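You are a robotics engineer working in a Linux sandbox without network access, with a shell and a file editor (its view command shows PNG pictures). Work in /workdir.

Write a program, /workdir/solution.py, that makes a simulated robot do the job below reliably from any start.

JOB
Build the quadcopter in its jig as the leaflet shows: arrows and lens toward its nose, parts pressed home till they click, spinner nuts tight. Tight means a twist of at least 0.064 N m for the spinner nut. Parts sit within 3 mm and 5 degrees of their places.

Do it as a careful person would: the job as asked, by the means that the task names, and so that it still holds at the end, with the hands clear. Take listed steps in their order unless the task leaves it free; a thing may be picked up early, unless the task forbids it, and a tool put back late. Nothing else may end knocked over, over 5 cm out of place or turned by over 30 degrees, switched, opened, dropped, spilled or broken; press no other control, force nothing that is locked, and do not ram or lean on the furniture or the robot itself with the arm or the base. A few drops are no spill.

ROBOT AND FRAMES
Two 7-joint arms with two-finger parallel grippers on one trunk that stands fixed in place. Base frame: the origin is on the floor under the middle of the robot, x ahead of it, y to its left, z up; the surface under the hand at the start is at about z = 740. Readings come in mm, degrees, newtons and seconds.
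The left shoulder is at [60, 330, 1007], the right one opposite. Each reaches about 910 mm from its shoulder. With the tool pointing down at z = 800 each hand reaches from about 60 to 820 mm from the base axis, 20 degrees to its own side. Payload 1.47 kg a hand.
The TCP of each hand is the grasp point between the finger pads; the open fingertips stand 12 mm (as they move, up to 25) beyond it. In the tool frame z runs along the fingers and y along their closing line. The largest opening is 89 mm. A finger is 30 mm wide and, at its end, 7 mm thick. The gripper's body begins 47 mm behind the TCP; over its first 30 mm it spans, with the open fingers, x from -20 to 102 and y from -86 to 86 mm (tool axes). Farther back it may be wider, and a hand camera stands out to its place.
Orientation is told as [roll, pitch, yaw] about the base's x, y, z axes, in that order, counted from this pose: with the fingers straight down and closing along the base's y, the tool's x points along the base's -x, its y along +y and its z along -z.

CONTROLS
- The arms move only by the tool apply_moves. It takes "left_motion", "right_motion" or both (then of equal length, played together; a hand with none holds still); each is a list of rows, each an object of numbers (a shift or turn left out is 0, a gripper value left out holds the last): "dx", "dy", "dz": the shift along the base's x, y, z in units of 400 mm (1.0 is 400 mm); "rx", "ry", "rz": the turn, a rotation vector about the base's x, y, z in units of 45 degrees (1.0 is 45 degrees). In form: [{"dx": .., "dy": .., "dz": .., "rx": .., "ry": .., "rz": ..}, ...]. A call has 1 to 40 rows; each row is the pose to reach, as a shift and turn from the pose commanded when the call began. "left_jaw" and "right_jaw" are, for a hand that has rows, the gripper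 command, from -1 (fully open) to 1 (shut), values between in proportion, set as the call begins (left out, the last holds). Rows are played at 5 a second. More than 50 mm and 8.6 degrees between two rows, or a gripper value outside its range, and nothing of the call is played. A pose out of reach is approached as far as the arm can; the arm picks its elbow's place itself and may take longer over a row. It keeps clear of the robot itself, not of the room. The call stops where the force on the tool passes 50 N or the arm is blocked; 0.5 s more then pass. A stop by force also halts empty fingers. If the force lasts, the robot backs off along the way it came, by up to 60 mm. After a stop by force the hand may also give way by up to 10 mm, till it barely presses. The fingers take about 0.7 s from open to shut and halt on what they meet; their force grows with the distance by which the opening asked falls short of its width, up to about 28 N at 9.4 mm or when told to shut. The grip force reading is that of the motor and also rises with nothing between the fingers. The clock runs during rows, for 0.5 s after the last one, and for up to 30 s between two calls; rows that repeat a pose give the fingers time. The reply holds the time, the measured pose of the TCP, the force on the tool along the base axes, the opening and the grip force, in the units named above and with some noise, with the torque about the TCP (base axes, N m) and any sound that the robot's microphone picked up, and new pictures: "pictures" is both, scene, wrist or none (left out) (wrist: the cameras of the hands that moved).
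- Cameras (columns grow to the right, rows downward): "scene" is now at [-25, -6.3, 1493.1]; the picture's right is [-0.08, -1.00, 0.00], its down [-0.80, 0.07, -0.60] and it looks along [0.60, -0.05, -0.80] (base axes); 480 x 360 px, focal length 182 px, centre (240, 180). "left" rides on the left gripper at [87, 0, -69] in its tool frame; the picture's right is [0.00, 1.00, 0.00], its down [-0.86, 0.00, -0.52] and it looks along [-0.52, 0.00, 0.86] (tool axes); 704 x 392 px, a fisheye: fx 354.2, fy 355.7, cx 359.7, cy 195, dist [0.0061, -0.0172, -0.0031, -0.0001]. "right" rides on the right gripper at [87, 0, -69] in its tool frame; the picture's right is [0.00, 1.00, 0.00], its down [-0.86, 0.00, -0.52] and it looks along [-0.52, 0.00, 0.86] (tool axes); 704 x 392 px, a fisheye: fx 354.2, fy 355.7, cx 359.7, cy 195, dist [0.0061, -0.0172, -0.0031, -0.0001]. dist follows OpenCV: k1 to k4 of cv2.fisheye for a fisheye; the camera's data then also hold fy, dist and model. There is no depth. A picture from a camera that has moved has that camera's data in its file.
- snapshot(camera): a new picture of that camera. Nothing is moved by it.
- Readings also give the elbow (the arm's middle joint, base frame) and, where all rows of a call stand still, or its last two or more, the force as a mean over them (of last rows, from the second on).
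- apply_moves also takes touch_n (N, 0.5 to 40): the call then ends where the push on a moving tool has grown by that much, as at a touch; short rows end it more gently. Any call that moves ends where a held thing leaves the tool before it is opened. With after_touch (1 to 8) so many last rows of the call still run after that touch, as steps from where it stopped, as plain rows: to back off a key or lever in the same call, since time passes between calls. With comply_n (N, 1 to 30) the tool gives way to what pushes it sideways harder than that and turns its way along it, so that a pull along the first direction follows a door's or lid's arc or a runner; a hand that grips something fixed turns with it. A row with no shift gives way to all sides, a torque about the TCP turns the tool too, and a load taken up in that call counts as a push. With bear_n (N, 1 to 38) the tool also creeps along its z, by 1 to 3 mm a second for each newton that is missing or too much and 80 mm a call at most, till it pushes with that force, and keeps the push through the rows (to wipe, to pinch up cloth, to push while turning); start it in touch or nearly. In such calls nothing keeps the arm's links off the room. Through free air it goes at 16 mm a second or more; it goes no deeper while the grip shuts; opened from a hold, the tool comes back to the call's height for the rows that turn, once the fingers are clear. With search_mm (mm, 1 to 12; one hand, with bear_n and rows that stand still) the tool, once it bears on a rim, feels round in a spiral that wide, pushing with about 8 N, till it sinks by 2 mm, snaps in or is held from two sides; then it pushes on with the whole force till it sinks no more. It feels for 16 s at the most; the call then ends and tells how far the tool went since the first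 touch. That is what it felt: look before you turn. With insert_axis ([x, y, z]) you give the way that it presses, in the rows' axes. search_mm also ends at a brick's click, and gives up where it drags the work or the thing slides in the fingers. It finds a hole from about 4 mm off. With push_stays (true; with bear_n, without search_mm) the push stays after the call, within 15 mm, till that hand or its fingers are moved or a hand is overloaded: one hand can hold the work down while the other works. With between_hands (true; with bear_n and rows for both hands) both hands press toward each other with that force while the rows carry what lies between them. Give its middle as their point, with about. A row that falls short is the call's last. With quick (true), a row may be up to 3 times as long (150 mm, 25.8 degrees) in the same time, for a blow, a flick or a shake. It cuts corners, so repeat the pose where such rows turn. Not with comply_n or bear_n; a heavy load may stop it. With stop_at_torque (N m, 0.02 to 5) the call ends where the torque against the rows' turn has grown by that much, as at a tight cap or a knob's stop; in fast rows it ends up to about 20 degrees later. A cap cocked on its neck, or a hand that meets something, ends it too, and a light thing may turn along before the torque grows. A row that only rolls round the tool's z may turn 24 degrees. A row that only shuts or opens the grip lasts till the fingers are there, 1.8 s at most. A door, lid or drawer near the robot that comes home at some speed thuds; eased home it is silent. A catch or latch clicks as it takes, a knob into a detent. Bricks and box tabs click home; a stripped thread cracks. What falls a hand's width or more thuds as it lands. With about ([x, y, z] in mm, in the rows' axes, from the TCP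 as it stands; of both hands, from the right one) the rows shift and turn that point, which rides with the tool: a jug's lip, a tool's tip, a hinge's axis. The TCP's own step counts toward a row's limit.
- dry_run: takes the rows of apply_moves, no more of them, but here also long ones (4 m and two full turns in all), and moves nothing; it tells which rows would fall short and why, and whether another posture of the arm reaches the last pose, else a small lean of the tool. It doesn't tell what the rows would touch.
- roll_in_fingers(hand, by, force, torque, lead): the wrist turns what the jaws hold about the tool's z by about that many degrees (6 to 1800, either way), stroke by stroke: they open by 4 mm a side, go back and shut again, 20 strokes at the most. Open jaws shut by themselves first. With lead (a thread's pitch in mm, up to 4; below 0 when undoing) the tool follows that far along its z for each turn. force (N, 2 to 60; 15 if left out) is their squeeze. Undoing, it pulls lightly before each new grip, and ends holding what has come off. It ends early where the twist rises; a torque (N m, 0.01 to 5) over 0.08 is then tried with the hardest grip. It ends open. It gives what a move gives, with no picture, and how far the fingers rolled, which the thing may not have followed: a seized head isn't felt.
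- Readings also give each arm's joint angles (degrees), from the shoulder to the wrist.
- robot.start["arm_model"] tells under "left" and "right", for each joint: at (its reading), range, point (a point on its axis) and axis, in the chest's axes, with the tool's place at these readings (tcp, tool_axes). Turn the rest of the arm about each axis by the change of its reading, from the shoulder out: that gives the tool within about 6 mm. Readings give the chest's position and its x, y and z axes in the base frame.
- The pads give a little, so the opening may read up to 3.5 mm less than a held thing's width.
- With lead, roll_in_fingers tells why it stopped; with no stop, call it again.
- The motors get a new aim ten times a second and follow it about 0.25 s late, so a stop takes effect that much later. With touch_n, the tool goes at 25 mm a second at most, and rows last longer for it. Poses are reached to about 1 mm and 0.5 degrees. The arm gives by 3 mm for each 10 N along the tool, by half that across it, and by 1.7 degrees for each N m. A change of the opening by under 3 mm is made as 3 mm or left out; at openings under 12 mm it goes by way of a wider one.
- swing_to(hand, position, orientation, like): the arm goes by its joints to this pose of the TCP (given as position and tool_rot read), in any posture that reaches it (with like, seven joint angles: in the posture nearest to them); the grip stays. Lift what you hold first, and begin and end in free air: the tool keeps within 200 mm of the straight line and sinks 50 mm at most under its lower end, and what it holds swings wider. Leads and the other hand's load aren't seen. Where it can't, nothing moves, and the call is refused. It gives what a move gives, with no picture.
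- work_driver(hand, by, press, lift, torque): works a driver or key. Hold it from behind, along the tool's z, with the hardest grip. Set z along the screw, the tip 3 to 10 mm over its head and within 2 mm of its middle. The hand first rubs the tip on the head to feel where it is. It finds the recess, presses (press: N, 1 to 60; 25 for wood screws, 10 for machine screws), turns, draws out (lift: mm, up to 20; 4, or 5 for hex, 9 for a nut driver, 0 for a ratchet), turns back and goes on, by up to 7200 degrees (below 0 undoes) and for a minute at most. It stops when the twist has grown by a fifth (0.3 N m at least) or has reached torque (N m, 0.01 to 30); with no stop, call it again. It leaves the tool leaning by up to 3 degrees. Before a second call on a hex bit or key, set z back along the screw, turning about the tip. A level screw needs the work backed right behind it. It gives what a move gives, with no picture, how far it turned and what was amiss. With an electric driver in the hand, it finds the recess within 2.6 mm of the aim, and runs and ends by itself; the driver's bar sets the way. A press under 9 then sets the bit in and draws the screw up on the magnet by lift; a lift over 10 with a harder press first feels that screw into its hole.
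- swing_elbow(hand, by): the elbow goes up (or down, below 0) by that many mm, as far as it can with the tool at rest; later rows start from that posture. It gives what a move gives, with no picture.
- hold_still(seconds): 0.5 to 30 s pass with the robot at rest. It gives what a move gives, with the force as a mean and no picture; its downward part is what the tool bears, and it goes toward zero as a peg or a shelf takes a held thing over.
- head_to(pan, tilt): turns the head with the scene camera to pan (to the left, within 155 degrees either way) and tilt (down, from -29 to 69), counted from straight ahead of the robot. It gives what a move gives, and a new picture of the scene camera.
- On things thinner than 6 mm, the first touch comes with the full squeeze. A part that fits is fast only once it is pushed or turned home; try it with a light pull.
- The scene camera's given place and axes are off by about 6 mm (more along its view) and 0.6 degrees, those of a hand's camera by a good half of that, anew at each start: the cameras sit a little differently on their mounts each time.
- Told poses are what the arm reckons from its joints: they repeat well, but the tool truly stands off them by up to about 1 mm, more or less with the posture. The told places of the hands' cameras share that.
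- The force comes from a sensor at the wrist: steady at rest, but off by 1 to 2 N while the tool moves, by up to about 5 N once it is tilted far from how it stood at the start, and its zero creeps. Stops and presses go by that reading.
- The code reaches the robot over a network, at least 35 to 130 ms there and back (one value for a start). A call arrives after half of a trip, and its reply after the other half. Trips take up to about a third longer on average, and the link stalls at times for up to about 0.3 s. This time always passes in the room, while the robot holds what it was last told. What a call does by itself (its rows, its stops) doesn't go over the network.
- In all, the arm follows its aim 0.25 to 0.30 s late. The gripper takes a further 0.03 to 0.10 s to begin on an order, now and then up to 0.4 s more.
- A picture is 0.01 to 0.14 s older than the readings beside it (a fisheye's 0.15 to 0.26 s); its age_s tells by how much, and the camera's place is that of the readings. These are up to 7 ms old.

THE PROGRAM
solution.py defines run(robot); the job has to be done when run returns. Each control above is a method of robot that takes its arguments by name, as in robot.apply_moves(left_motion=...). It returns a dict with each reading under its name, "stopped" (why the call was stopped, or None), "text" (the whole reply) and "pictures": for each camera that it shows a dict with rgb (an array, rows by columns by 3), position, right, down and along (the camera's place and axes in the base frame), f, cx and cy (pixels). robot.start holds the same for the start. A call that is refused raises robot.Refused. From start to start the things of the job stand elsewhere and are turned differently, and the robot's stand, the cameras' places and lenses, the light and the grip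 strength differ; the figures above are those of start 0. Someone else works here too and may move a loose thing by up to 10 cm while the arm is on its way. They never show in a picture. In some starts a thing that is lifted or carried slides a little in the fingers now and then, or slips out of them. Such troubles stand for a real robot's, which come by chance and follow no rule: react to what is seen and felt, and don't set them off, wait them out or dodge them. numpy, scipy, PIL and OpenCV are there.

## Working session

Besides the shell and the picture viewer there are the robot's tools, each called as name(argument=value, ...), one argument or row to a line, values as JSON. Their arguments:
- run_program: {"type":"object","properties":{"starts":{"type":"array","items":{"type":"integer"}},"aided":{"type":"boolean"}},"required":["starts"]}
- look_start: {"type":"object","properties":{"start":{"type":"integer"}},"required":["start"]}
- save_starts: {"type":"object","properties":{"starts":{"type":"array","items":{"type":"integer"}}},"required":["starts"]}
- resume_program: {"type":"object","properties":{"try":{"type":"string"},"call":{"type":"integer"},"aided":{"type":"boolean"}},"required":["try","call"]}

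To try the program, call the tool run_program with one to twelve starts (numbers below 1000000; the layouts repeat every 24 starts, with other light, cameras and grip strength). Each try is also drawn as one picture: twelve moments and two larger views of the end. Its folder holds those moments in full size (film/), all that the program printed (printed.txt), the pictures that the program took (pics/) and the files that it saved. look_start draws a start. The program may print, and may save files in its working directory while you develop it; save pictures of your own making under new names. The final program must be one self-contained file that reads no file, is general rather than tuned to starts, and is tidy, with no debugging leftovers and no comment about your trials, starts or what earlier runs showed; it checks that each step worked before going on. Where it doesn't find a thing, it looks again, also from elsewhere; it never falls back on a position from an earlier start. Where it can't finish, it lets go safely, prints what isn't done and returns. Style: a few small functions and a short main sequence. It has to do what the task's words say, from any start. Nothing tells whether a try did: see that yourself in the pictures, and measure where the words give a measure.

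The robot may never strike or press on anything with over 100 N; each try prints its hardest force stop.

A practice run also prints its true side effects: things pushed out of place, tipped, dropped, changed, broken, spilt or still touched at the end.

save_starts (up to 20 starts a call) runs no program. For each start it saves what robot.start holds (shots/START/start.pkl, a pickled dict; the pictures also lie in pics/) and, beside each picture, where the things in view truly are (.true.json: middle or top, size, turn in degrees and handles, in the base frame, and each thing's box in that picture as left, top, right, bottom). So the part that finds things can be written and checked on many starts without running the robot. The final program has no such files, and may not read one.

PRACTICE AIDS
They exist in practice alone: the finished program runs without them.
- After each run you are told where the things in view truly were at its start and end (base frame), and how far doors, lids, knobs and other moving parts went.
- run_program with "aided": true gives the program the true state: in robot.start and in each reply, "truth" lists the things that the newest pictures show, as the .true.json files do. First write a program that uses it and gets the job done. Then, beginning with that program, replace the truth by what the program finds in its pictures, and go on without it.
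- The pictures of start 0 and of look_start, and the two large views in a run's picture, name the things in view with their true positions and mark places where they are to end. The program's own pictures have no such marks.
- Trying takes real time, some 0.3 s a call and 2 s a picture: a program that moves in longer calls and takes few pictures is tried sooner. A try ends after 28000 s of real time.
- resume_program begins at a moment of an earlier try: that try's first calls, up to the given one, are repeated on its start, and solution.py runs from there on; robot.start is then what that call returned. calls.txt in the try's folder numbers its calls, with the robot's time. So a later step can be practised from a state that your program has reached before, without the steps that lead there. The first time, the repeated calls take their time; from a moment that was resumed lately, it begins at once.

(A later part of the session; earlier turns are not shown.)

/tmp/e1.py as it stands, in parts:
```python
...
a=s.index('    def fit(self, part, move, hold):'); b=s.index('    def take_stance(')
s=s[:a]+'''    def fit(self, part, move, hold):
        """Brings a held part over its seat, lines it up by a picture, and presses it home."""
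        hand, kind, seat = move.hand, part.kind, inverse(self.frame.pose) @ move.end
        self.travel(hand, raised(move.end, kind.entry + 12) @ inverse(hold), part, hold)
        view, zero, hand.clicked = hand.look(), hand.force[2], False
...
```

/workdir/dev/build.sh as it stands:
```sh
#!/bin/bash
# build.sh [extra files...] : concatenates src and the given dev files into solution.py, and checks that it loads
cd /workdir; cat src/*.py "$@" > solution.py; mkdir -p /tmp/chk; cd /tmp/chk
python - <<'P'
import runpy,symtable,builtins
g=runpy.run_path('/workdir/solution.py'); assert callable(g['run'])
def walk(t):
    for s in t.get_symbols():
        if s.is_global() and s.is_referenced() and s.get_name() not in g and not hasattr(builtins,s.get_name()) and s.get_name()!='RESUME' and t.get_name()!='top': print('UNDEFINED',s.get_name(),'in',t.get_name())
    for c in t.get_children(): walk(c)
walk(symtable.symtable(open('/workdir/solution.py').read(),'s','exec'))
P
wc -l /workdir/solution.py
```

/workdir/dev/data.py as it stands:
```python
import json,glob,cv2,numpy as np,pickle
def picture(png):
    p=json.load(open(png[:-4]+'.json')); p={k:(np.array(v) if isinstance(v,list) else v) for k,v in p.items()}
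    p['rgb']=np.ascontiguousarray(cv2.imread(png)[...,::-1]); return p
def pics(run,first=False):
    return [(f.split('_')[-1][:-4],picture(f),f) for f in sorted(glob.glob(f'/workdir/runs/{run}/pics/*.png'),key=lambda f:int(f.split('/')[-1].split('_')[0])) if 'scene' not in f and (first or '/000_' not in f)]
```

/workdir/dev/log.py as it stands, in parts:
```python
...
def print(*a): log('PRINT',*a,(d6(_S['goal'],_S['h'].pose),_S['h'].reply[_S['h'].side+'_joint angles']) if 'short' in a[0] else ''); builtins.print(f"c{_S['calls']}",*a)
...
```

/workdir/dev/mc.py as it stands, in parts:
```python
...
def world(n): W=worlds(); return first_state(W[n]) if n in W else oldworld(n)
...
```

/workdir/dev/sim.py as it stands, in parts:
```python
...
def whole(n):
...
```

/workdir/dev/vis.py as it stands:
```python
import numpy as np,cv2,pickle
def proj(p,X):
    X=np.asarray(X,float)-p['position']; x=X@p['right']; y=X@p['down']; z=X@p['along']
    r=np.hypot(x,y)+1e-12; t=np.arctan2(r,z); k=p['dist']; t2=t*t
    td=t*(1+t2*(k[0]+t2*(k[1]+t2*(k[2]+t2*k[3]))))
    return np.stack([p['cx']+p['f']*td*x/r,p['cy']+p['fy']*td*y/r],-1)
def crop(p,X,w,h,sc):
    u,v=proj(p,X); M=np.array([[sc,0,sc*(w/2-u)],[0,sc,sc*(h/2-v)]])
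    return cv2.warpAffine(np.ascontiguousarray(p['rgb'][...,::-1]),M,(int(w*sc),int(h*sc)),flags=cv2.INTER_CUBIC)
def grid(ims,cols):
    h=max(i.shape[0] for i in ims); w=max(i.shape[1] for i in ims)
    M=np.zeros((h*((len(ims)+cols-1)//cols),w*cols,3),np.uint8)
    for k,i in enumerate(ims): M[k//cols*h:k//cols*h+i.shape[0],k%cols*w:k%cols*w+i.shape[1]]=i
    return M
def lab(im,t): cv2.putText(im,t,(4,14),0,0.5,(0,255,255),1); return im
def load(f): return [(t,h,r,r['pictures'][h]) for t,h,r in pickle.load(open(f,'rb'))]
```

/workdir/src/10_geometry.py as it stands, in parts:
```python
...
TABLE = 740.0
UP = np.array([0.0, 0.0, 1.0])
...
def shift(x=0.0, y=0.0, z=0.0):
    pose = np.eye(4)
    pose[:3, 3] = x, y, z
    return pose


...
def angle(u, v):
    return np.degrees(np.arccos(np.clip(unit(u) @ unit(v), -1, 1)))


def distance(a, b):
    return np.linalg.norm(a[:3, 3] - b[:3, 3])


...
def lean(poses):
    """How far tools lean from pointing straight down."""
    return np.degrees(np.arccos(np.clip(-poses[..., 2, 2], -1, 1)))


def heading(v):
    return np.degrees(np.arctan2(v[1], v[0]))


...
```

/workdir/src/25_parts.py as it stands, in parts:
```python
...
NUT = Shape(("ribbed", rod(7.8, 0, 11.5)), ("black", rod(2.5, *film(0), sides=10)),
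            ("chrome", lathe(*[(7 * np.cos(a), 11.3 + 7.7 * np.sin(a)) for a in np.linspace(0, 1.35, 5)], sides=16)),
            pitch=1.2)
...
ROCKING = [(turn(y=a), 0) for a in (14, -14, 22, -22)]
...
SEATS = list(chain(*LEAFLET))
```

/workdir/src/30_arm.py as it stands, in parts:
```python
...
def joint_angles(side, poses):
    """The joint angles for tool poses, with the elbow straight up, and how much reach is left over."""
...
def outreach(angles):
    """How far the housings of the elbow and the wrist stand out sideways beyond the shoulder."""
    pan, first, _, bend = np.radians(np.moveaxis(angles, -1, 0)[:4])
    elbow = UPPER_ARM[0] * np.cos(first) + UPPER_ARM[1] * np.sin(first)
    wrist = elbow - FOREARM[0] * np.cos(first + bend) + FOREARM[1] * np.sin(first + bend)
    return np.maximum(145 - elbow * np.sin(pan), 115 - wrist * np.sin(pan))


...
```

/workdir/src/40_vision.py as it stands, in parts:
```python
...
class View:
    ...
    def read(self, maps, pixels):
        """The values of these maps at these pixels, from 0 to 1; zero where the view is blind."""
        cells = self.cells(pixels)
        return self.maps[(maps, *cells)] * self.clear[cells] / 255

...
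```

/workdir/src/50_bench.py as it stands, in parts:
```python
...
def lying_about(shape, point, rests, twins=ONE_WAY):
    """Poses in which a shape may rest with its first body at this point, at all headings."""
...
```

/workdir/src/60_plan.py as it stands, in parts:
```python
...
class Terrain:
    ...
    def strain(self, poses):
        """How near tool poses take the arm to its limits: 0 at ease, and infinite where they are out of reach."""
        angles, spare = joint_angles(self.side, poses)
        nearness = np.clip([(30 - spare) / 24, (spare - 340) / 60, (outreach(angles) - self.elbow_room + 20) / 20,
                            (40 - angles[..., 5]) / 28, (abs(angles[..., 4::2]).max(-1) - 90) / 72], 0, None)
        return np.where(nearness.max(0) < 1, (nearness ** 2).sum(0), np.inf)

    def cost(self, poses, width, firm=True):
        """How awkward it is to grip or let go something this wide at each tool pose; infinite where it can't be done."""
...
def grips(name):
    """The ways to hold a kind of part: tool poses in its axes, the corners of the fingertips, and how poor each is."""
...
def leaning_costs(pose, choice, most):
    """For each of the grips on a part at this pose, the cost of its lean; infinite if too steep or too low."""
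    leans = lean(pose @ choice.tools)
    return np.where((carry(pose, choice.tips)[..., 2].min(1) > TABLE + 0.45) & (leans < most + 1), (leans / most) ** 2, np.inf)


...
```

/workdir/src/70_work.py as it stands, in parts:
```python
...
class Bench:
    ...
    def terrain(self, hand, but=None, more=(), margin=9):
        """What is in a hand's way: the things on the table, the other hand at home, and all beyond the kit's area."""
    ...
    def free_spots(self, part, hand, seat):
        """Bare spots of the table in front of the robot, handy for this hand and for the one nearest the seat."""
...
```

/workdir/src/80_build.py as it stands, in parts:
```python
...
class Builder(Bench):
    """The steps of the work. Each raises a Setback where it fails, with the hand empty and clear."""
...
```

```bash
cd /workdir; cat dev/log.py; cat dev/sim.py; cat dev/drop.py; ls dev
```

```text
# ---- development logging (not part of the final program)
import pickle, time, traceback, builtins
np.set_printoptions(precision=1,suppress=True,linewidth=200)
_F=open('log.txt','w'); _S=dict(clock=0,calls=0,pics=0,t0=time.time(),truth=[],b=None); _V=[]; _T={}
def log(*a): _F.write(f"[{_S['clock']:.0f}s c{_S['calls']}] "+' '.join(str(x) for x in a)+'\n'); _F.flush()
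def print(*a): log('PRINT',*a,(d6(_S['goal'],_S['h'].pose),_S['h'].reply[_S['h'].side+'_joint angles']) if 'short' in a[0] else ''); builtins.print(f"c{_S['calls']}",*a)
def m6(M): return np.r_[M[:3,3],turn_between(np.eye(4),M)].round(1)
def d6(a,b): return np.r_[b[:3,3]-a[:3,3],turn_between(a,b)].round(1)
def pdesc(p): return f"{p.kind.name}@{p.middle.round(1) if p.pose is not None else None} tilt{angle(p.pose[:3,2],UP) if p.pose is not None else 0:.0f}"
def tr(p,at=None):
    at=p.middle if at is None else at
    T=[t for t in _S['truth'] if p.kind.name in t['name'] and 'whip' not in t['name']]
    if not T: return ''
    t=min(T,key=lambda t:np.linalg.norm(at-t['centre'])); return f"truth{np.array(t['centre'])} yaw{t['yaw']} tilt{t['tilt']}"
import functools
def wrap(cls,name,before=None,after=None):
    f=getattr(cls,name) if cls else globals()[name]
    @functools.wraps(f)
    def g(*a,**k):
        if before: before(*a,**k)
        r=f(*a,**k)
        if after: after(r,*a,**k)
        return r
    if cls: setattr(cls,name,g)
    else: globals()[name]=g
def _note(r,h,reply):
    _S['clock']=reply['clock']; _S['calls']+=1
    if reply.get('truth') and reply.get('pictures'): _S['truth']=reply['truth']
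    if reply.get('pictures'): _S['pics']+=1
    if h.stopped and 'changed by as much' not in h.stopped: log('  STOP',h.side,h.stopped.partition(': ')[2][:60] or h.stopped[:60],h.pose[:3,3],h.force,h.opening)
    if reply.get('heard'): log('  heard',reply['heard'])
wrap(Hand,'note',after=_note)
def hs(h): return f"{h.pose[:3,3]} F{h.force} w{h.opening}"
wrap(Hand,'feel',after=lambda r,h,*a,**k:log('  feel',r,hs(h)))
wrap(Hand,'press',after=lambda r,h,*a,**k:log('  press',a,k,h.clicked,_S.get('f'),hs(h)))
def _play(r,h,*a,**k):
    if k.get('bear_n',0)>8: _S['f']=(round(k['bear_n']),h.force[2])
wrap(Hand,'play',after=_play)
wrap(Hand,'close_on',after=lambda r,h,l,w:log('  close',r,w,hs(h)))
wrap(Hand,'wring',after=lambda r,h,e,o,c:log(f'  wring {r:.2f}',c,hs(h),'lean',lean(h.pose).round()) if r>0.025 or c>1 or h.opening<14 else None)
wrap(Hand,'settle',before=lambda h,g:_S.update(goal=g,h=h))
def _look(v,h): _V.append((_S['calls'],h.side,v.picture,h.opening,h.pose,h.mount,h.cast,h.lens)); _T[_S['calls']]=h.reply.get('truth')
wrap(Hand,'look',after=_look)
def _st(b):
    pickle.dump(dict(frame=b.frame.pose,rack=b.fixtures[2].pose,stand=b.fixtures[3].pose,clutter=b.clutter,leaflets=b.leaflets,bounds=b.bounds,hands=[(h.mount,h.cast,h.lens,h.load) for h in b.hands],offsets={h.side:h.offset for h in b.hands},parts=[(p.kind.name,p.pose,p.seat,p.tumbled,p.lost) for p in b.parts]),open(f"state_{_S['calls']-2}.pkl",'wb'))
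wrap(Builder,'install',before=lambda b,p,s:p.seat is None and (_st(b),log('INSTALL',pdesc(p),'seat',s[:3,3],'call',_S['calls']-2)))
wrap(Builder,'handle',before=lambda b,p,m,f:log(' move',f.__name__,pdesc(p),m.hand.side,f'lean {lean(m.start@m.grip):.0f}>{lean(m.end@m.grip):.0f} w{m.width:.0f} cost{m.cost:.1f} end',m.end[:3,3],f'tilt{angle(m.end[:3,2],UP):.0f} tip',carry(m.grip,fingertips(m.width)*UP)))
wrap(Bench,'sight',before=lambda b,p,v:_S.update(p0=p.pose),after=lambda r,b,p,v:log('  sight',d6(_S['p0'],p.pose),f'{likeness([v],p.shape,p.pose)[0]:.2f}',pdesc(p),tr(p)))
wrap(None,'scan',after=lambda r,*a,**k:_S.update(sc=r[0][0]))
wrap(Builder,'in_hand',after=lambda r,b,p,h,v,hold:log('  in hand',d6(hold,r),f'{likeness([v],p.shape,h.pose@r)[0]:.2f} rival {_S["sc"]:.2f}',carry(h.pose@r,p.shape.middle),tr(p,h.pose[:3,3])))
wrap(Builder,'frame_seen',after=lambda r,b,*a:log('  frame',d6(b.frame.pose,r)))
wrap(Builder,'offset_seen',after=lambda r,b,p,s,v:log(f'  offset {r:.1f} {likeness(v,p.shape,p.pose)[0]:.2f}',p.middle,tr(p)))
wrap(Hand,'withdraw',before=lambda h,*a:log('  withdraw; from aim',(h.pose[:3,3]-_S.get('goal',h.pose)[:3,3])))
wrap(None,'resting_fit',after=lambda r,*a,**k:_S.update(rf=r))
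wrap(Bench,'examine',after=lambda r,b,p,pt:log('  examine',r[0]>SURE,pdesc(Thing(p.shape,r[1],p.kind)),f'{r[0]:.2f}',tr(p,pt)))
wrap(Bench,'map_table',after=lambda r,b,f:log('frame',m6(b.frame.pose),'rack',m6(inverse(b.frame.pose)@b.fixtures[2].pose),[(m6(h.mount),h.offset[:2,3]) for h in b.hands]))
wrap(Builder,'set_down',after=lambda r,b,p,m,h:log('  set',not p.lost,pdesc(p),f'{likeness(b.views,p.shape,p.pose)[0]:.2f} rival {_S["rf"][0]:.2f}',tr(p)))
wrap(Builder,'push_clear',before=lambda b,p,h,t,w:log(' PUSH',pdesc(p),h.side,t[:3,3],t[:3,2],w))
wrap(Builder,'fetch_early',before=lambda b,p:_st(b))
wrap(Builder,'push_home',before=lambda b,p:log(' push home'))
wrap(Builder,'__init__',after=lambda r,b,robot:_S.update(b=b))
def resume(robot,path):
    d=pickle.load(open(path,'rb')); b=Builder.__new__(Builder); b.hands=[]; _S['b']=b
    for side,(mount,cast,lens,load) in zip(SHOULDERS,d['hands']):
        h=Hand.__new__(Hand); h.robot,h.side,h.aim,h.mount,h.cast,h.lens,h.load=robot,side,LEVEL,mount,cast,lens,None
        h.offset=d.get('offsets',{}).get(side,LEVEL); h.clicked=False; h.note(robot.start); h.home=shift(*SHOULDERS[side])@shift(290)@OUTWARD; b.hands.append(h)
    b.frame,b.clutter,b.bounds,b.parts,b.views=Thing(FRAME,d['frame']),d['clutter'],d['bounds'],[],[]; b.fixtures=[b.frame,Thing(JIG,d['frame']),Thing(RACK,d['rack']),Thing(STAND,d.get('stand',d['frame']@shift(49,-170)))]
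    b.leaflets=d.get('leaflets',np.zeros((0,3)))
    for name,pose,seat,tumbled,lost in d['parts']:
        p=Thing(KINDS[name].shape,pose,KINDS[name]); p.seat,p.tumbled,p.lost,p.fast=seat,tumbled,lost,seat is not None; b.parts.append(p)
    _S['calls']=int(path.split('_')[-1][:-4])+2
    return b
_run=run
def run(robot):
    try:
        if robot.start['clock']>5:
            b=resume(robot,RESUME)
            for step in LEAFLET:
                b.build([(n,s) for n,s in step if not any(p.seat is not None and p.kind.name==n and distance(p.seat,s)<1 for p in b.parts)])
            b.stand_down()
        else: _run(robot)
    except Exception:
        log(traceback.format_exc()); builtins.print(traceback.format_exc()[-120:])
    log('END real',round(time.time()-_S['t0']),'cpu',round(time.process_time()),'pics',_S['pics'],'MB',__import__('resource').getrusage(0).ru_maxrss//1024)
    pickle.dump([(c,s,{k:v for k,v in p.items() if k!='rgb'},*r) for c,s,p,*r in _V],open('views.pkl','wb')); pickle.dump(_T,open('truth.pkl','wb'))
VERBOSE=False
class Spy:
    def __init__(s,r): s.r=r; s.Refused=r.Refused; s.start=r.start
    def __getattr__(s,n):
        f=getattr(s.r,n)
        def g(**k):
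            side=k.get('hand') or ('left' if 'left_motion' in k else 'right')
            try: r=f(**k)
            except s.Refused as e: log('  REFUSED',n,str(e)[:200],np.round(k.get('position',0)),np.round(k.get('like',0))); raise
            q=np.array(r[side+'_joint angles'])
            if VERBOSE or (n=='swing_to' and abs(q-k['like']).max()>25): log('   ',n,len(k.get(side+'_motion',[])),np.round(r[side+'_position']),q.round(),np.round(k.get('like',0)),np.round(r[side+'_elbow']))
            return r
        return g
_run2=run
def run(robot): _run2(Spy(robot))
exec(open('/workdir/dev/mc.py').read().split("if __name__")[0])
LOG=[]
def handle(b,part,m,finish):
    part.attempts.append(m); h=m.hand; h.opening=m.width+9; h.aim=h.home; fit=finish.__name__=='fit'
    try:
        plan_route(h,b.terrain(h),m.start@m.grip@shift(z=-50),np.zeros((0,3)))
        h.opening=m.width; h.aim=raised(m.start@m.grip,25); plan_route(h,b.terrain(h,part),raised(m.end@m.grip,part.kind.entry+12 if fit else 20),carry(inverse(m.grip),part.shape.surface[::4]))
    except Setback: LOG.append('NOROUTE'); raise
    part.attempts.pop(); LOG.append(('.' if fit else '/' if m.firm else '~')+(f'c{m.cost:.0f}' if m.cost>4 else ''))
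    if fit: part.pose,part.seat,part.fast=m.end,inverse(b.frame.pose)@m.end,True
    else: part.pose,part.tumbled=righted(m.end),True
def push_clear(b,part,hand,tool,way):
    hand.opening=0; hand.aim=hand.home; part.pushes.append(way)
    try: plan_route(hand,b.terrain(hand),raised(tool,50),np.zeros((0,3)))
    except Setback: LOG.append('NOROUTE'); raise
    LOG.append(f'PUSH{heading(way):.0f}/{np.linalg.norm(way):.0f}l{lean(tool):.0f}z{carry(tool,fingertips(0)*UP)[2]-part.points[:,2].max():.0f} '); part.pose=shift(*0.7*way)@part.pose; part.pose=raised(part.pose,TABLE+b.ground(part.points).max()-part.points[:,2].min())
def recover(b,part): part.lost=False; LOG.append('LOST')
Builder.handle,Builder.push_clear,Builder.recover=handle,push_clear,recover
import builtins; print=lambda *a,**k: None if str(a[0]).startswith('Trying') else builtins.print(*a,**k)
ATTEMPTS=6
def whole(n):
    b=world(n); LOG.clear(); t0=time.time()
    for part in b.parts:
        with suppress(DeadEnd): b.persist(part,lambda:b.fetch_early(part))
    for step in LEAFLET:
        LOG.append(' '+step[0][0][:3]+':')
        try: b.build(step)
        except DeadEnd: LOG.append("STUCK")
        except ValueError: LOG.append('missing')
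    return f'{n}: '+''.join(LOG)+f' {time.time()-t0:.0f}s'
def trial(a):
    n,k,name,seed=a; b=world(n); rng=np.random.default_rng(seed); spot=b.parts.pop(k).middle; kind=KINDS[name]
    for _ in range(30):
        part=Thing(kind.shape,None,kind); part.pose=turn(z=rng.uniform(0,360))@lying_about(kind.shape,np.zeros(3),kind.supplied[:1])[0]; part.pose=shift(*(spot-part.middle)[:2])@part.pose
        if gap(part.points,np.vstack([b.clutter,*[t.points for t in b.fixtures+b.parts]])).min()>12: break
    else: return None
    b.parts.append(part); seat=next(s for nm,s in SEATS if nm==name); LOG.clear(); p0=part.pose
    try: b.persist(part,lambda:b.install(part,seat)); ok=True
    except DeadEnd: ok=False
    return ok,a,spot.round()[:2],(spot-b.frame.pose[:3,3]).round()[:2],''.join(LOG)
def hard():
    out=[]
    for n in list(range(12))+[k for k in worlds() if k>11]:
        b=world(n)
        for k,p in enumerate(b.parts):
            if p.kind.name[-3:] in('ler','ler') and 'prop' in p.kind.name: continue
            if min(np.linalg.norm((p.middle-s)[:2]) for s in SHOULDERS.values())>745 or gap(p.points,b.clutter).min()<30: out.append((n,k))
    return out
NAMES_=['motor','speed controller','receiver','camera','antenna','puck','battery','nut']
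if __name__=='__main__':
    from multiprocessing import Pool
    with Pool(2) as pool:
        if sys.argv[1]=='whole':
            for r in pool.imap(whole,eval(sys.argv[2])): print(r,flush=True)
        else:
            H=hard(); rng=np.random.default_rng(0); J=eval(sys.argv[2]) if sys.argv[1]=='only' else [(*H[rng.integers(len(H))],NAMES_[i%8],i) for i in range(int(sys.argv[2]))]; R=[r for r in pool.imap(trial,J) if r]
            for r in R:
                if not r[0] or 'PUSH' in r[-1] or 'NOR' in r[-1]: print(*r)
            print(len(H),len(R),sum(r[0] for r in R),[r[1] for r in R if not r[0]])
exec(open('/workdir/dev/sim.py').read().split("if __name__=='__main__':\n    from")[0])
def dropped(a):
    run,name,seed,zone=a; rng=np.random.default_rng(seed)
    calls=sorted(int(f.split('_')[-1][:-4]) for f in glob.glob(f'/workdir/runs/{run}/state_*'))
    for c in calls:
        b=state(run,c); todo=[n for n,_ in SEATS][sum(p.seat is not None for p in b.parts):]
        if todo[0]==name: break
    for p in b.parts: p.lost=False; p.fast=p.seat is not None
    part=[p for p in b.parts if p.kind.name==name and p.seat is None][0]; kind=part.kind
    solid=[(t.pose,s) for t in b.fixtures+b.others(part) for s in t.shape.solids]
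    for _ in range(500):
        base=b.frame.pose if zone!='rack' else b.fixtures[2].pose
        at=carry(base,np.r_[rng.uniform(-1,1,2)*((115,125) if zone!='rack' else (150,60)),0])
        tilt=kind.tilts[1] if name in('nut','motor') and rng.random()<.85 else kind.tilts[rng.integers(len(kind.tilts))]
        P=lying_about(kind.shape,at,[(tilt,b.ground(at))]); part.pose=raised(P[rng.integers(len(P))],0.3); pts=part.points
        if all(s.depth(carry(inverse(T),pts)).max()<0 for T,s in solid) and b.terrain(b.hands[0],part).narrow[Terrain.cells(part.middle)]<TABLE+(22 if name!='nut' else 24)+1e3*(name=='nut')*(gap(part.middle,b.frame.points)>3): break
    else: return None
    part.tumbled=True; seat=next(s for nm,s in SEATS if nm==name and not any(p.seat is not None and p.kind.name==nm and distance(p.seat,s)<1 for p in b.parts)); LOG.clear(); p0=carry(inverse(b.frame.pose),part.middle); t0=time.time()
    try: b.persist(part,lambda:b.install(part,seat) or part.seat is not None); ok=True
    except DeadEnd: ok=False
    return ok,a,p0.round(),''.join(LOG),round(time.time()-t0)
ATTEMPTS=6
def recover(b,part): LOG.append('LOST'); raise DeadEnd()
Builder.recover=recover
if __name__=='__main__':
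    from multiprocessing import Pool
    runs=['046_start79','046_start82','046_start97','045_start72']
    J=[(runs[i%4],sys.argv[1],i,sys.argv[3]) for i in range(int(sys.argv[2]))]
    with Pool(2) as pool: R=[r for r in pool.imap(dropped,J) if r]
    for r in R:
        if not r[0] or 'PUSH' in r[3] or '~' in r[3]: print(r[0],r[1][0][4:],r[1][2],*r[2:])
    print(len(R),sum(r[0] for r in R))
ba.py
build.sh
cal1.pkl
cal_0.pkl
cal_1.pkl
cal_10.pkl
cal_11.pkl
cal_1b.pkl
cal_2.pkl
cal_3.pkl
cal_4.pkl
cal_5.pkl
cal_6.pkl
cal_7.pkl
cal_8.pkl
cal_9.pkl
data.py
drop.py
env.py
l
last.sh
lg
lib0.py
lib1.py
log.py
m1.py
m2.py
m3.py
m4.py
mc.py
meas.py
mont.py
n1.py
n2.py
n3.py
n4.py
n5.py
n6.py
n7.py
n8.py
n9.py
nd
nd.py
nf.py
nfix.pkl
nl.py
ns.py
nt.py
nw.pkl
nw_full.pkl
nw_full2.pkl
o1.py
o2.py
o3.py
o4.py
p1.py
p2.py
q1.py
q10.py
q11.py
q12.py
q2.py
q3.py
q4.py
q5.py
q6.py
q7.py
q8.py
q9.py
res.sh
sim.py
sk_042_start40.pkl
sk_044_start60.pkl
sk_044_start61.pkl
sk_044_start63.pkl
sk_044_start65.pkl
sk_044_start66.pkl
sk_044_start67.pkl
sk_044_start69.pkl
sk_044_start70.pkl
sky_0.pkl
sky_1.pkl
sky_10.pkl
sky_11.pkl
sky_2.pkl
sky_3.pkl
sky_4.pkl
sky_5.pkl
sky_6.pkl
sky_7.pkl
sky_8.pkl
sky_9.pkl
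stock.py
sub.py
summ.py
t1.py
t2.py
t3.py
t4.py
t5.py
t6.py
t7.py
t8.py
t9.py
u1.py
u10.py
u11.py
u2.py
u3.py
u4.py
u4f.py
u5.py
u6.py
u7.py
u8.py
u9.py
vis.py
w1.py
w2.py
w3.py
w4.py
w5.py
w6.py
w7.py
w8.py
w9.py
world_0.pkl
world_1.pkl
world_10.pkl
world_11.pkl
world_2.pkl
world_3.pkl
world_4.pkl
world_5.pkl
world_6.pkl
world_7.pkl
world_8.pkl
world_9.pkl
x1.py
x2.py
x3.py
x4.py
x_survey.py
xlib.py
y1.py
y2.py
y3.py
```

```bash
cd /workdir; cp -r src /tmp/src_bak3; timeout 560 python dev/sim.py whole "range(12)" 2>&1 | tail -20; dev/build.sh dev/log.py
```

```text
0:  mot:/././c5/./c4. spe:. fli:/. rec:. cam:. dec:. puc:. ant:/. bat:. pin:~/.~.~.. nut://c4./c4.//./c4. 18s
1:  mot:/./c4././. spe:. fli:. rec:/. cam:. dec:. puc:. ant:. bat:. pin:./c5..~. nut:/c4.//./c5.//. 18s
2:  mot:/./././c5. spe:. fli:. rec:. cam:.c7 dec:. puc:. ant:.c5 bat:. pin:.~.~.~NOROUTENOROUTENOROUTENOROUTENOROUTESTUCK nut://c4././c4/c4./. 17s
3: / mot:NOROUTENOROUTENOROUTENOROUTE/c5././c4./c5. spe:. fli:/. rec:. cam:. dec:. puc:. ant:. bat:. pin:~/.~/..~. nut:/c4./././c4. 17s
4:  mot:/./c5././/. spe:. fli:. rec:. cam:. dec:. puc:. ant:. bat:. pin:.~... nut:/c5./././. 11s
5:  mot:/././c4./. spe:. fli:/c9. rec:. cam:. dec:. puc:. ant:.c5 bat:. pin:~..~.. nut://./././c4. 12s
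6:  mot:/c5.//./c4./. spe:. fli:. rec:. cam:. dec:. puc:. ant:. bat:. pin:.~..c5~. nut://c4./c4.//c4./c5. 15s
7:  mot:/c6./././. spe:. fli:. rec:. cam:. dec:. puc:.c4 ant:. bat:/. pin:~..c5~./. nut://c4././c4.//. 19s
8:  mot://././c6./c5. spe:. fli:. rec:/. cam:. dec:. puc:. ant:.c4 bat:. pin:~~c4..~.. nut://.//c4.//.//c4. 20s
9:  mot:/./c4././. spe:. fli:/. rec:. cam:. dec:. puc:. ant:/. bat:. pin:..~.~. nut:/c4./.~c7/c5./c4. 15s
10: / mot:/./c4./c6./. spe:. fli:. rec:.c4 cam:. dec:. puc:. ant:.c4 bat:. pin:...~. nut://.//////STUCK 17s
11:  mot:/.//././c4. spe:. fli:. rec:. cam:. dec:. puc:. ant:/c4. bat:. pin:.~/c4.~.~. nut://c4././c4./c4. 14s
1948 /workdir/solution.py
```

```bash
cd /workdir; cat dev/mc.py | head -40; cat > dev/q13.py <<'E'
exec(open('/workdir/dev/sim.py').read().split("if __name__=='__main__':\n    from")[0])
h0=Builder.handle
def handle(b,part,m,finish):
    try: h0(b,part,m,finish); r='ok'
    except Setback as e: r=str(e); raise
    finally:
        if sys.argv[2] in part.kind.name: builtins.print(finish.__name__,m.hand.side,(m.start[:3,3]).round(),'->',m.end[:3,3].round(),'tilt',round(angle(m.start[:3,2],UP)),round(angle(m.end[:3,2],UP)),'lean',lean(m.start@m.grip).round(),lean(m.end@m.grip).round(),'cost',round(m.cost,1),'w',m.width,r)
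Builder.handle=handle
builtins.print(whole(int(sys.argv[1])))
b=world(int(sys.argv[1])); builtins.print(b.frame.pose[:3,3],heading(b.frame.pose[:,0]))
E
python dev/q13.py 10 nut; python dev/q13.py 2 prop; python dev/q13.py 3 motor
```

```text
exec(open('/workdir/dev/env.py').read())
def first_state(run): return state(run,min(int(f.split('_')[-1][:-4]) for f in glob.glob(f'/workdir/runs/{run}/state_*')))
def worlds():
    W={}
    for f in sorted(glob.glob('/workdir/runs/04[2-9]_*/state_*')+glob.glob('/workdir/runs/0[5-9]*/state_*')): r=f.split('/')[3]; W[int(r.split('start')[1])%24]=r
    return W
def oldworld(n):
    b=Builder.__new__(Builder); b.hands=[FakeHand(s) for s in SHOULDERS]
    for h in b.hands: h.home=shift(*SHOULDERS[h.side])@shift(290)@OUTWARD; h.aim=h.pose=h.home
    fr,rk,sky,parts=pickle.load(open(f'dev/world_{n}.pkl','rb')); sky=pickle.load(open(f'dev/sky_{n}.pkl','rb'))
    b.parts=[Thing(KINDS[k].shape,p,KINDS[k]) for k,p in parts]; b.frame=Thing(FRAME,fr); b.fixtures=[b.frame,Thing(JIG,fr),Thing(RACK,fr@shift(-4,205))]; b.clutter=sky; b.leaflets=np.zeros((0,3)); b.claim(*b.fixtures,*b.parts); b.bounds=b.frame.middle+KIT_AREA
    return b
def world(n): W=worlds(); return first_state(W[n]) if n in W else oldworld(n)
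if __name__=='__main__':
    im=np.full((1000,1300,3),255,'u1'); rows=[]
    for n in list(range(12))+[k for k in worlds() if k>11]:
        b=world(n); f=b.frame.pose[:3,3]; tall=b.clutter[(b.clutter[:,2]>TABLE+40)&(b.clutter[:,0]>f[0]+150)&(b.clutter[:,0]<f[0]+260)&(abs(b.clutter[:,1]-f[1])<400)]
        print(n,f[:2].round(),'leaflet y',np.percentile(tall[:,1]-f[1],[1,99]).round(),'reach',sorted(round(min(np.linalg.norm((p.middle-s)[:2]) for s in SHOULDERS.values())) for p in b.parts)[-3:],'near leaflet',[(p.kind.name,round(gap(p.points,tall).min())) for p in b.parts if gap(p.points,tall).min()<50])
        for p in b.parts: q=p.middle-f; cv2.putText(im,p.kind.name[0],(int(650-q[1]),int(500-q[0])),0,0.5,(0,0,0),1)
    cv2.imwrite('v/a.png',im[150:850,200:1250])
set_down left [745. 105. 748.] -> [469. 294. 748.] tilt 90 90 lean 10.0 0.0 cost 1.7 w 15.6 ok
set_down right [ 678. -115.  748.] -> [424. -80. 748.] tilt 90 90 lean 0.0 10.0 cost 1.2 w 19.0 ok
set_down right [424. -80. 748.] -> [430. -79. 742.] tilt 90 14 lean 10.0 66.0 cost 3.4 w 15.6 ok
fit right [430. -79. 740.] -> [681. -54. 799.] tilt 0 0 lean 5.0 5.0 cost 0.8 w 15.6 ok
set_down left [469. 294. 748.] -> [471. 274. 748.] tilt 90 90 lean 20.0 20.0 cost 1.0 w 15.6 ok
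set_down left [471. 274. 748.] -> [471. 274. 748.] tilt 90 90 lean 10.0 10.0 cost 0.7 w 15.6 ok
set_down left [471. 274. 748.] -> [471. 274. 748.] tilt 90 90 lean 10.0 10.0 cost 0.7 w 15.6 ok
set_down left [471. 274. 748.] -> [471. 274. 748.] tilt 90 90 lean 10.0 10.0 cost 0.7 w 15.6 ok
set_down left [471. 274. 748.] -> [471. 274. 748.] tilt 90 90 lean 10.0 10.0 cost 0.7 w 15.6 ok
set_down left [471. 274. 748.] -> [471. 274. 748.] tilt 90 90 lean 10.0 10.0 cost 0.7 w 15.6 ok
10: / mot:/./c4./c6./. spe:. fli:. rec:.c4 cam:. dec:. puc:. ant:.c4 bat:. pin:...~. nut://.//////STUCK 19s
[614.89  19.82 740.  ] 179.94881553548856
fit right [ 611. -285.  756.] -> [ 731. -154.  788.] tilt 0 0 lean 0.0 0.0 cost 1.3 w 13.0 ok
set_down right [ 647. -291.  746.] -> [ 450. -180.  740.] tilt 0 0 lean 0.0 0.0 cost 1.4 w 13.0 ok
fit right [ 450. -180.  740.] -> [ 599. -154.  788.] tilt 0 0 lean 0.0 0.0 cost 1.2 w 13.0 ok
set_down right [ 580. -293.  746.] -> [ 450. -180.  740.] tilt 0 0 lean 5.0 5.0 cost 1.9 w 13.0 ok
fit right [ 450. -180.  740.] -> [599.  -6. 788.] tilt 0 0 lean 5.0 5.0 cost 1.1 w 13.0 ok
set_down right [ 729. -298.  746.] -> [ 450. -180.  740.] tilt 0 0 lean 0.0 0.0 cost 1.4 w 13.0 ok
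fit right [ 450. -180.  740.] -> [731.  -6. 788.] tilt 0 0 lean 20.0 20.0 cost 4.6 w 13.0 no clear way was found for the right hand
fit right [ 450. -180.  740.] -> [731.  -6. 788.] tilt 0 0 lean 20.0 20.0 cost 4.9 w 13.0 no clear way was found for the right hand
fit right [ 450. -180.  740.] -> [731.  -6. 788.] tilt 0 0 lean 20.0 20.0 cost 5.3 w 13.0 no clear way was found for the right hand
fit right [ 450. -180.  740.] -> [731.  -6. 788.] tilt 0 0 lean 20.0 20.0 cost 5.6 w 13.0 no clear way was found for the right hand
fit right [ 450. -180.  740.] -> [731.  -6. 788.] tilt 0 0 lean 20.0 20.0 cost 5.8 w 13.0 no clear way was found for the right hand
2:  mot:/./././c5. spe:. fli:. rec:. cam:.c7 dec:. puc:. ant:.c5 bat:. pin:.~.~.~NOROUTENOROUTENOROUTENOROUTENOROUTESTUCK nut://c4././c4/c4./. 20s
[665.38 -80.36 740.  ] 179.98185794128509
set_down right [418. 121. 752.] -> [370. 100. 740.] tilt 90 0 lean 50.0 40.0 cost 4.1 w 24.0 no clear way was found for the right hand
set_down right [418. 121. 752.] -> [370. 100. 740.] tilt 90 0 lean 50.0 40.0 cost 4.4 w 24.0 no clear way was found for the right hand
set_down right [418. 121. 752.] -> [370. 100. 740.] tilt 90 0 lean 30.0 60.0 cost 4.6 w 24.0 no clear way was found for the right hand
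set_down right [418. 121. 752.] -> [370. 100. 740.] tilt 90 0 lean 30.0 60.0 cost 4.9 w 24.0 no clear way was found for the right hand
set_down left [418. 121. 752.] -> [370. 100. 740.] tilt 90 0 lean 30.0 60.0 cost 5.0 w 24.0 ok
fit right [370. 100. 740.] -> [548. 194. 770.] tilt 0 0 lean 5.0 5.0 cost 1.0 w 24.0 ok
set_down right [ 432. -162.  752.] -> [ 390. -100.  740.] tilt 90 0 lean 30.0 60.0 cost 3.9 w 24.0 ok
fit left [ 390. -100.  740.] -> [548.  46. 770.] tilt 0 0 lean 0.0 0.0 cost 0.6 w 24.0 ok
set_down right [ 573. -238.  752.] -> [ 390. -100.  740.] tilt 90 0 lean 30.0 60.0 cost 4.5 w 24.0 ok
fit left [ 390. -100.  740.] -> [680.  46. 769.] tilt 0 0 lean 0.0 0.0 cost 0.6 w 24.0 ok
set_down right [ 612. -351.  752.] -> [ 392. -102.  743.] tilt 90 14 lean 14.0 66.0 cost 5.2 w 24.0 ok
fit left [ 392. -102.  740.] -> [680. 194. 769.] tilt 0 0 lean 0.0 0.0 cost 0.6 w 24.0 ok
3: / mot:NOROUTENOROUTENOROUTENOROUTE/c5././c4./c5. spe:. fli:/. rec:. cam:. dec:. puc:. ant:. bat:. pin:~/.~/..~. nut:/c4./././c4. 21s
[614.35 119.61 741.49] 179.92230266982762
```

```bash
cd /workdir; cat dev/env.py; cat > dev/q14.py <<'E'
exec(open('/workdir/dev/sim.py').read().split("if __name__=='__main__':\n    from")[0])
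h0=Builder.handle; N=[0]
def handle(b,part,m,finish):
    if part.kind.name=='nut' and distance(m.start,m.end)<3:
        pickle.dump([(p.kind.name,p.pose,p.seat) for p in b.parts],open('/tmp/w10.pkl','wb'))
        seat=b.frame.pose@SEATS[-1][1]
        builtins.print('nut axis',part.pose[:3,2], part.middle)
        for h in b.hands:
            builtins.print(h.side,*b.free_spots(part,h,seat), b.terrain(h).elbow_room)
            T=b.terrain(h,part); G=grips('nut')
            c=leaning_costs(part.pose,G,65)
            for tw in part.kind.twins:
                P=part.pose@tw; c=leaning_costs(P,G,65)+leaning_costs(shift(0,0,TABLE),G,70)
                ok=np.isfinite(c)
                if ok.any(): builtins.print(ok.sum(),np.unique(lean(P@G.tools[ok]).round()),np.isfinite(T.strain(P@G.tools[ok])).sum(),np.isfinite(T.cost(P@G.tools[ok],15.6)).sum())
        T=b.terrain(b.hands[0],part); im=np.clip((T.narrow-TABLE)*2,0,255).astype('u1')[::-1,::-1][200:1000,100:1500]; cv2.imwrite('v/a.png',im)
        sys.exit()
    h0(b,part,m,finish)
Builder.handle=handle
whole(10)
E
rm -f v/a.png; python dev/q14.py
```

```text
import sys,glob,time,pickle,json,os; sys.path.insert(0,'/workdir/dev')
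os.environ['OPENBLAS_NUM_THREADS']='1'
for f in sorted(glob.glob('/workdir/src/*.py')): exec(compile(open(f).read(),f,'exec'))
cv2.setNumThreads(1)
from vis import grid,lab,load
from data import pics,picture
np.set_printoptions(precision=2,suppress=True,linewidth=200,legacy='1.25')
class FakeHand:
    def __init__(s,side,mount=None): s.side=side; s.mount=np.eye(4) if mount is None else mount; s.lens=shift(86.7,0,-68.8)@turn(y=-31.14)@turn(z=90); s.cast=None; s.opening=89; s.offset=LEVEL
def castof(P):
    A=np.array([p['rgb'][20:240:4,100:600:4] for p in P]).reshape(-1,3).astype('f')+1; return np.median(A/A.mean(1,keepdims=True),0)
def m6(M): return np.r_[M[:3,3],turn_between(np.eye(4),M)]
def draw(v,items,centre=None,w=120,h=120,sc=2,text=''):
    u,vv=v.pixels(np.eye(4),np.array(centre,float)) if centre is not None else (352,196)
    if centre is None: w,h=704,392
    M=np.array([[sc,0,sc*(w/2-u)],[0,sc,sc*(h/2-vv)]])
    im=cv2.warpAffine(np.ascontiguousarray(v.picture['rgb'][...,::-1]),M,(int(w*sc),int(h*sc)),flags=cv2.INTER_CUBIC)
    im=np.clip(im.astype('f')*max(1,210/max(30,np.percentile(im,99))),0,255).astype('u1')
    for sh,pose in items:
        for q in v.outline(sh,pose)[1]@M[:,:2].T+M[:,2]: cv2.circle(im,(int(q[0]*16),int(q[1]*16)),10,(255,255,0),-1,cv2.LINE_AA,4)
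    return lab(im,text)
def truths(n): return json.load(open(f'/workdir/shots/{n%24}/pics/000_scene.true.json'))['things']
def runviews(run):
    """call -> function giving the View"""
    F={tuple(np.round(json.load(open(f))['position'],1)):f[:-5]+'.png' for f in sorted(glob.glob(f'/workdir/runs/{run}/pics/*.json')) if 'true' not in f}
    S=glob.glob(f'/workdir/runs/{run}/state_*'); O=pickle.load(open(S[0],'rb')).get('offsets',{}) if S else {}
    K=np.array(list(F)); names=list(F.values()); out={}
    for c,s,meta,op,pose,mount,cast,lens in pickle.load(open(f'/workdir/runs/{run}/views.pkl','rb')):
        def make(s=s,meta=meta,op=op,pose=pose,mount=mount,cast=cast,lens=lens):
            h=FakeHand(s,mount); h.offset=O.get(s,LEVEL); h.cast,h.lens,h.pose,h.opening=cast,lens,pose,op
            return View(h,dict(meta,rgb=picture(names[np.linalg.norm(K-meta['position'],axis=1).argmin()])['rgb']),op)
        out[c]=make
    return out
def state(run,call):
    c=max(k for k in [int(f.split('_')[-1][:-4]) for f in glob.glob(f'/workdir/runs/{run}/state_*')] if k<=call)
    d=pickle.load(open(f'/workdir/runs/{run}/state_{c}.pkl','rb')); b=Builder.__new__(Builder); b.hands=[]
    for side,(mount,cast,lens,load) in zip(SHOULDERS,d['hands']):
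        h=FakeHand(side,mount); h.offset=d.get('offsets',{}).get(side,LEVEL); h.cast,h.lens=cast,lens; h.aim=h.pose=h.home=shift(*SHOULDERS[side])@shift(290)@OUTWARD; b.hands.append(h)
    b.frame,b.clutter,b.bounds,b.parts,b.views=Thing(FRAME,d['frame']),d['clutter'],d['frame'][:3,3]+KIT_AREA,[],[]; b.fixtures=[b.frame,Thing(JIG,d['frame']),Thing(RACK,d['rack']),Thing(STAND,d.get('stand',d['frame']@shift(49,-170)))]
    b.leaflets=d.get('leaflets',np.zeros((0,3)))
    for name,pose,seat,tumbled,lost in d['parts']:
        p=Thing(KINDS[name].shape,pose,KINDS[name]); p.seat,p.tumbled,p.lost=seat,tumbled,lost; b.parts.append(p)
    return b
def terms(v,shape,pose):
    _,pixels,normals,colours,ends=v.outline(shape,pose); F=shape.faces(v.eye(pose)); sh=v.shows(pose,F[0])
    T=[(pixels,edge_map(normals),1+ends,0.5),(pixels+3.5*normals,colours,ends,-0.3),*(v.mirror_terms if shape is NUT else v.paint_terms)(shape,pose,*(c[sh] for c in F))]
    return np.array([w*(v.read(np.broadcast_to(m,len(at)),at)*s).sum()/max(s.sum(),2) for at,m,s,w in T])
def surveyed(run):
    """the state after stock-taking and all views"""
    b=state(run,10**6) if glob.glob(f'/workdir/runs/{run}/state_*') else None
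    R=runviews(run); P=pics(run); H={}
    for c,f in R.items():
        v=f(); H[v.hand.side]=v.hand
    if b:
        for h in b.hands: H[h.side]=h
    return b,[View(H[s],p,89) for s,p,f in P]
nut axis [-0.17  0.98  0.  ] [469.38 283.5  747.8 ]
left [[470. 280. 740.]
 [450. 200. 740.]
 [430. 120. 740.]
 [430. 340. 740.]
 [410.  40. 740.]] [0.03 0.22 0.34 0.36 0.64] 309.82344504588184
right [[410.  20. 740.]
 [410. -60. 740.]
 [410. 100. 740.]
 [350. -20. 740.]
 [350.  60. 740.]] [0.91 1.22 1.22 1.49 1.5 ] 270.17655495411816
```

```bash
cd /workdir; python - <<'E'
s=open('dev/q14.py').read()
s=s.replace("leaning_costs(shift(0,0,TABLE),G,70)","leaning_costs(lying_about(NUT,np.zeros(3),[ROCKING[0]])[0],G,70)")
s=s.replace("np.isfinite(T.cost(P@G.tools[ok],15.6)).sum())","np.isfinite(T.cost(P@G.tools[ok],15.6)).sum(),joint_angles(h.side,P@G.tools[ok])[0][0].round(),outreach(joint_angles(h.side,P@G.tools[ok])[0][0]))")
open('dev/q14.py','w').write(s)
E
python dev/q14.py
```

```text
nut axis [-0.17  0.98  0.  ] [469.38 283.5  747.8 ]
left [[470. 280. 740.]
 [450. 200. 740.]
 [430. 120. 740.]
 [430. 340. 740.]
 [410.  40. 740.]] [0.03 0.22 0.34 0.36 0.64] 309.82344504588184
5 [10. 60. 65.] 5 0 [  3.  11.  -0. 143.  23.  26. -98.] 139.94051706037612
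right [[410.  20. 740.]
 [410. -60. 740.]
 [410. 100. 740.]
 [350. -20. 740.]
 [350.  60. 740.]] [0.91 1.22 1.22 1.49 1.5 ] 270.17655495411816
5 [10. 60. 65.] 0 0 [ 59.  79.   0.  23.  -7.  86. 140.] -110.12770368301682
```

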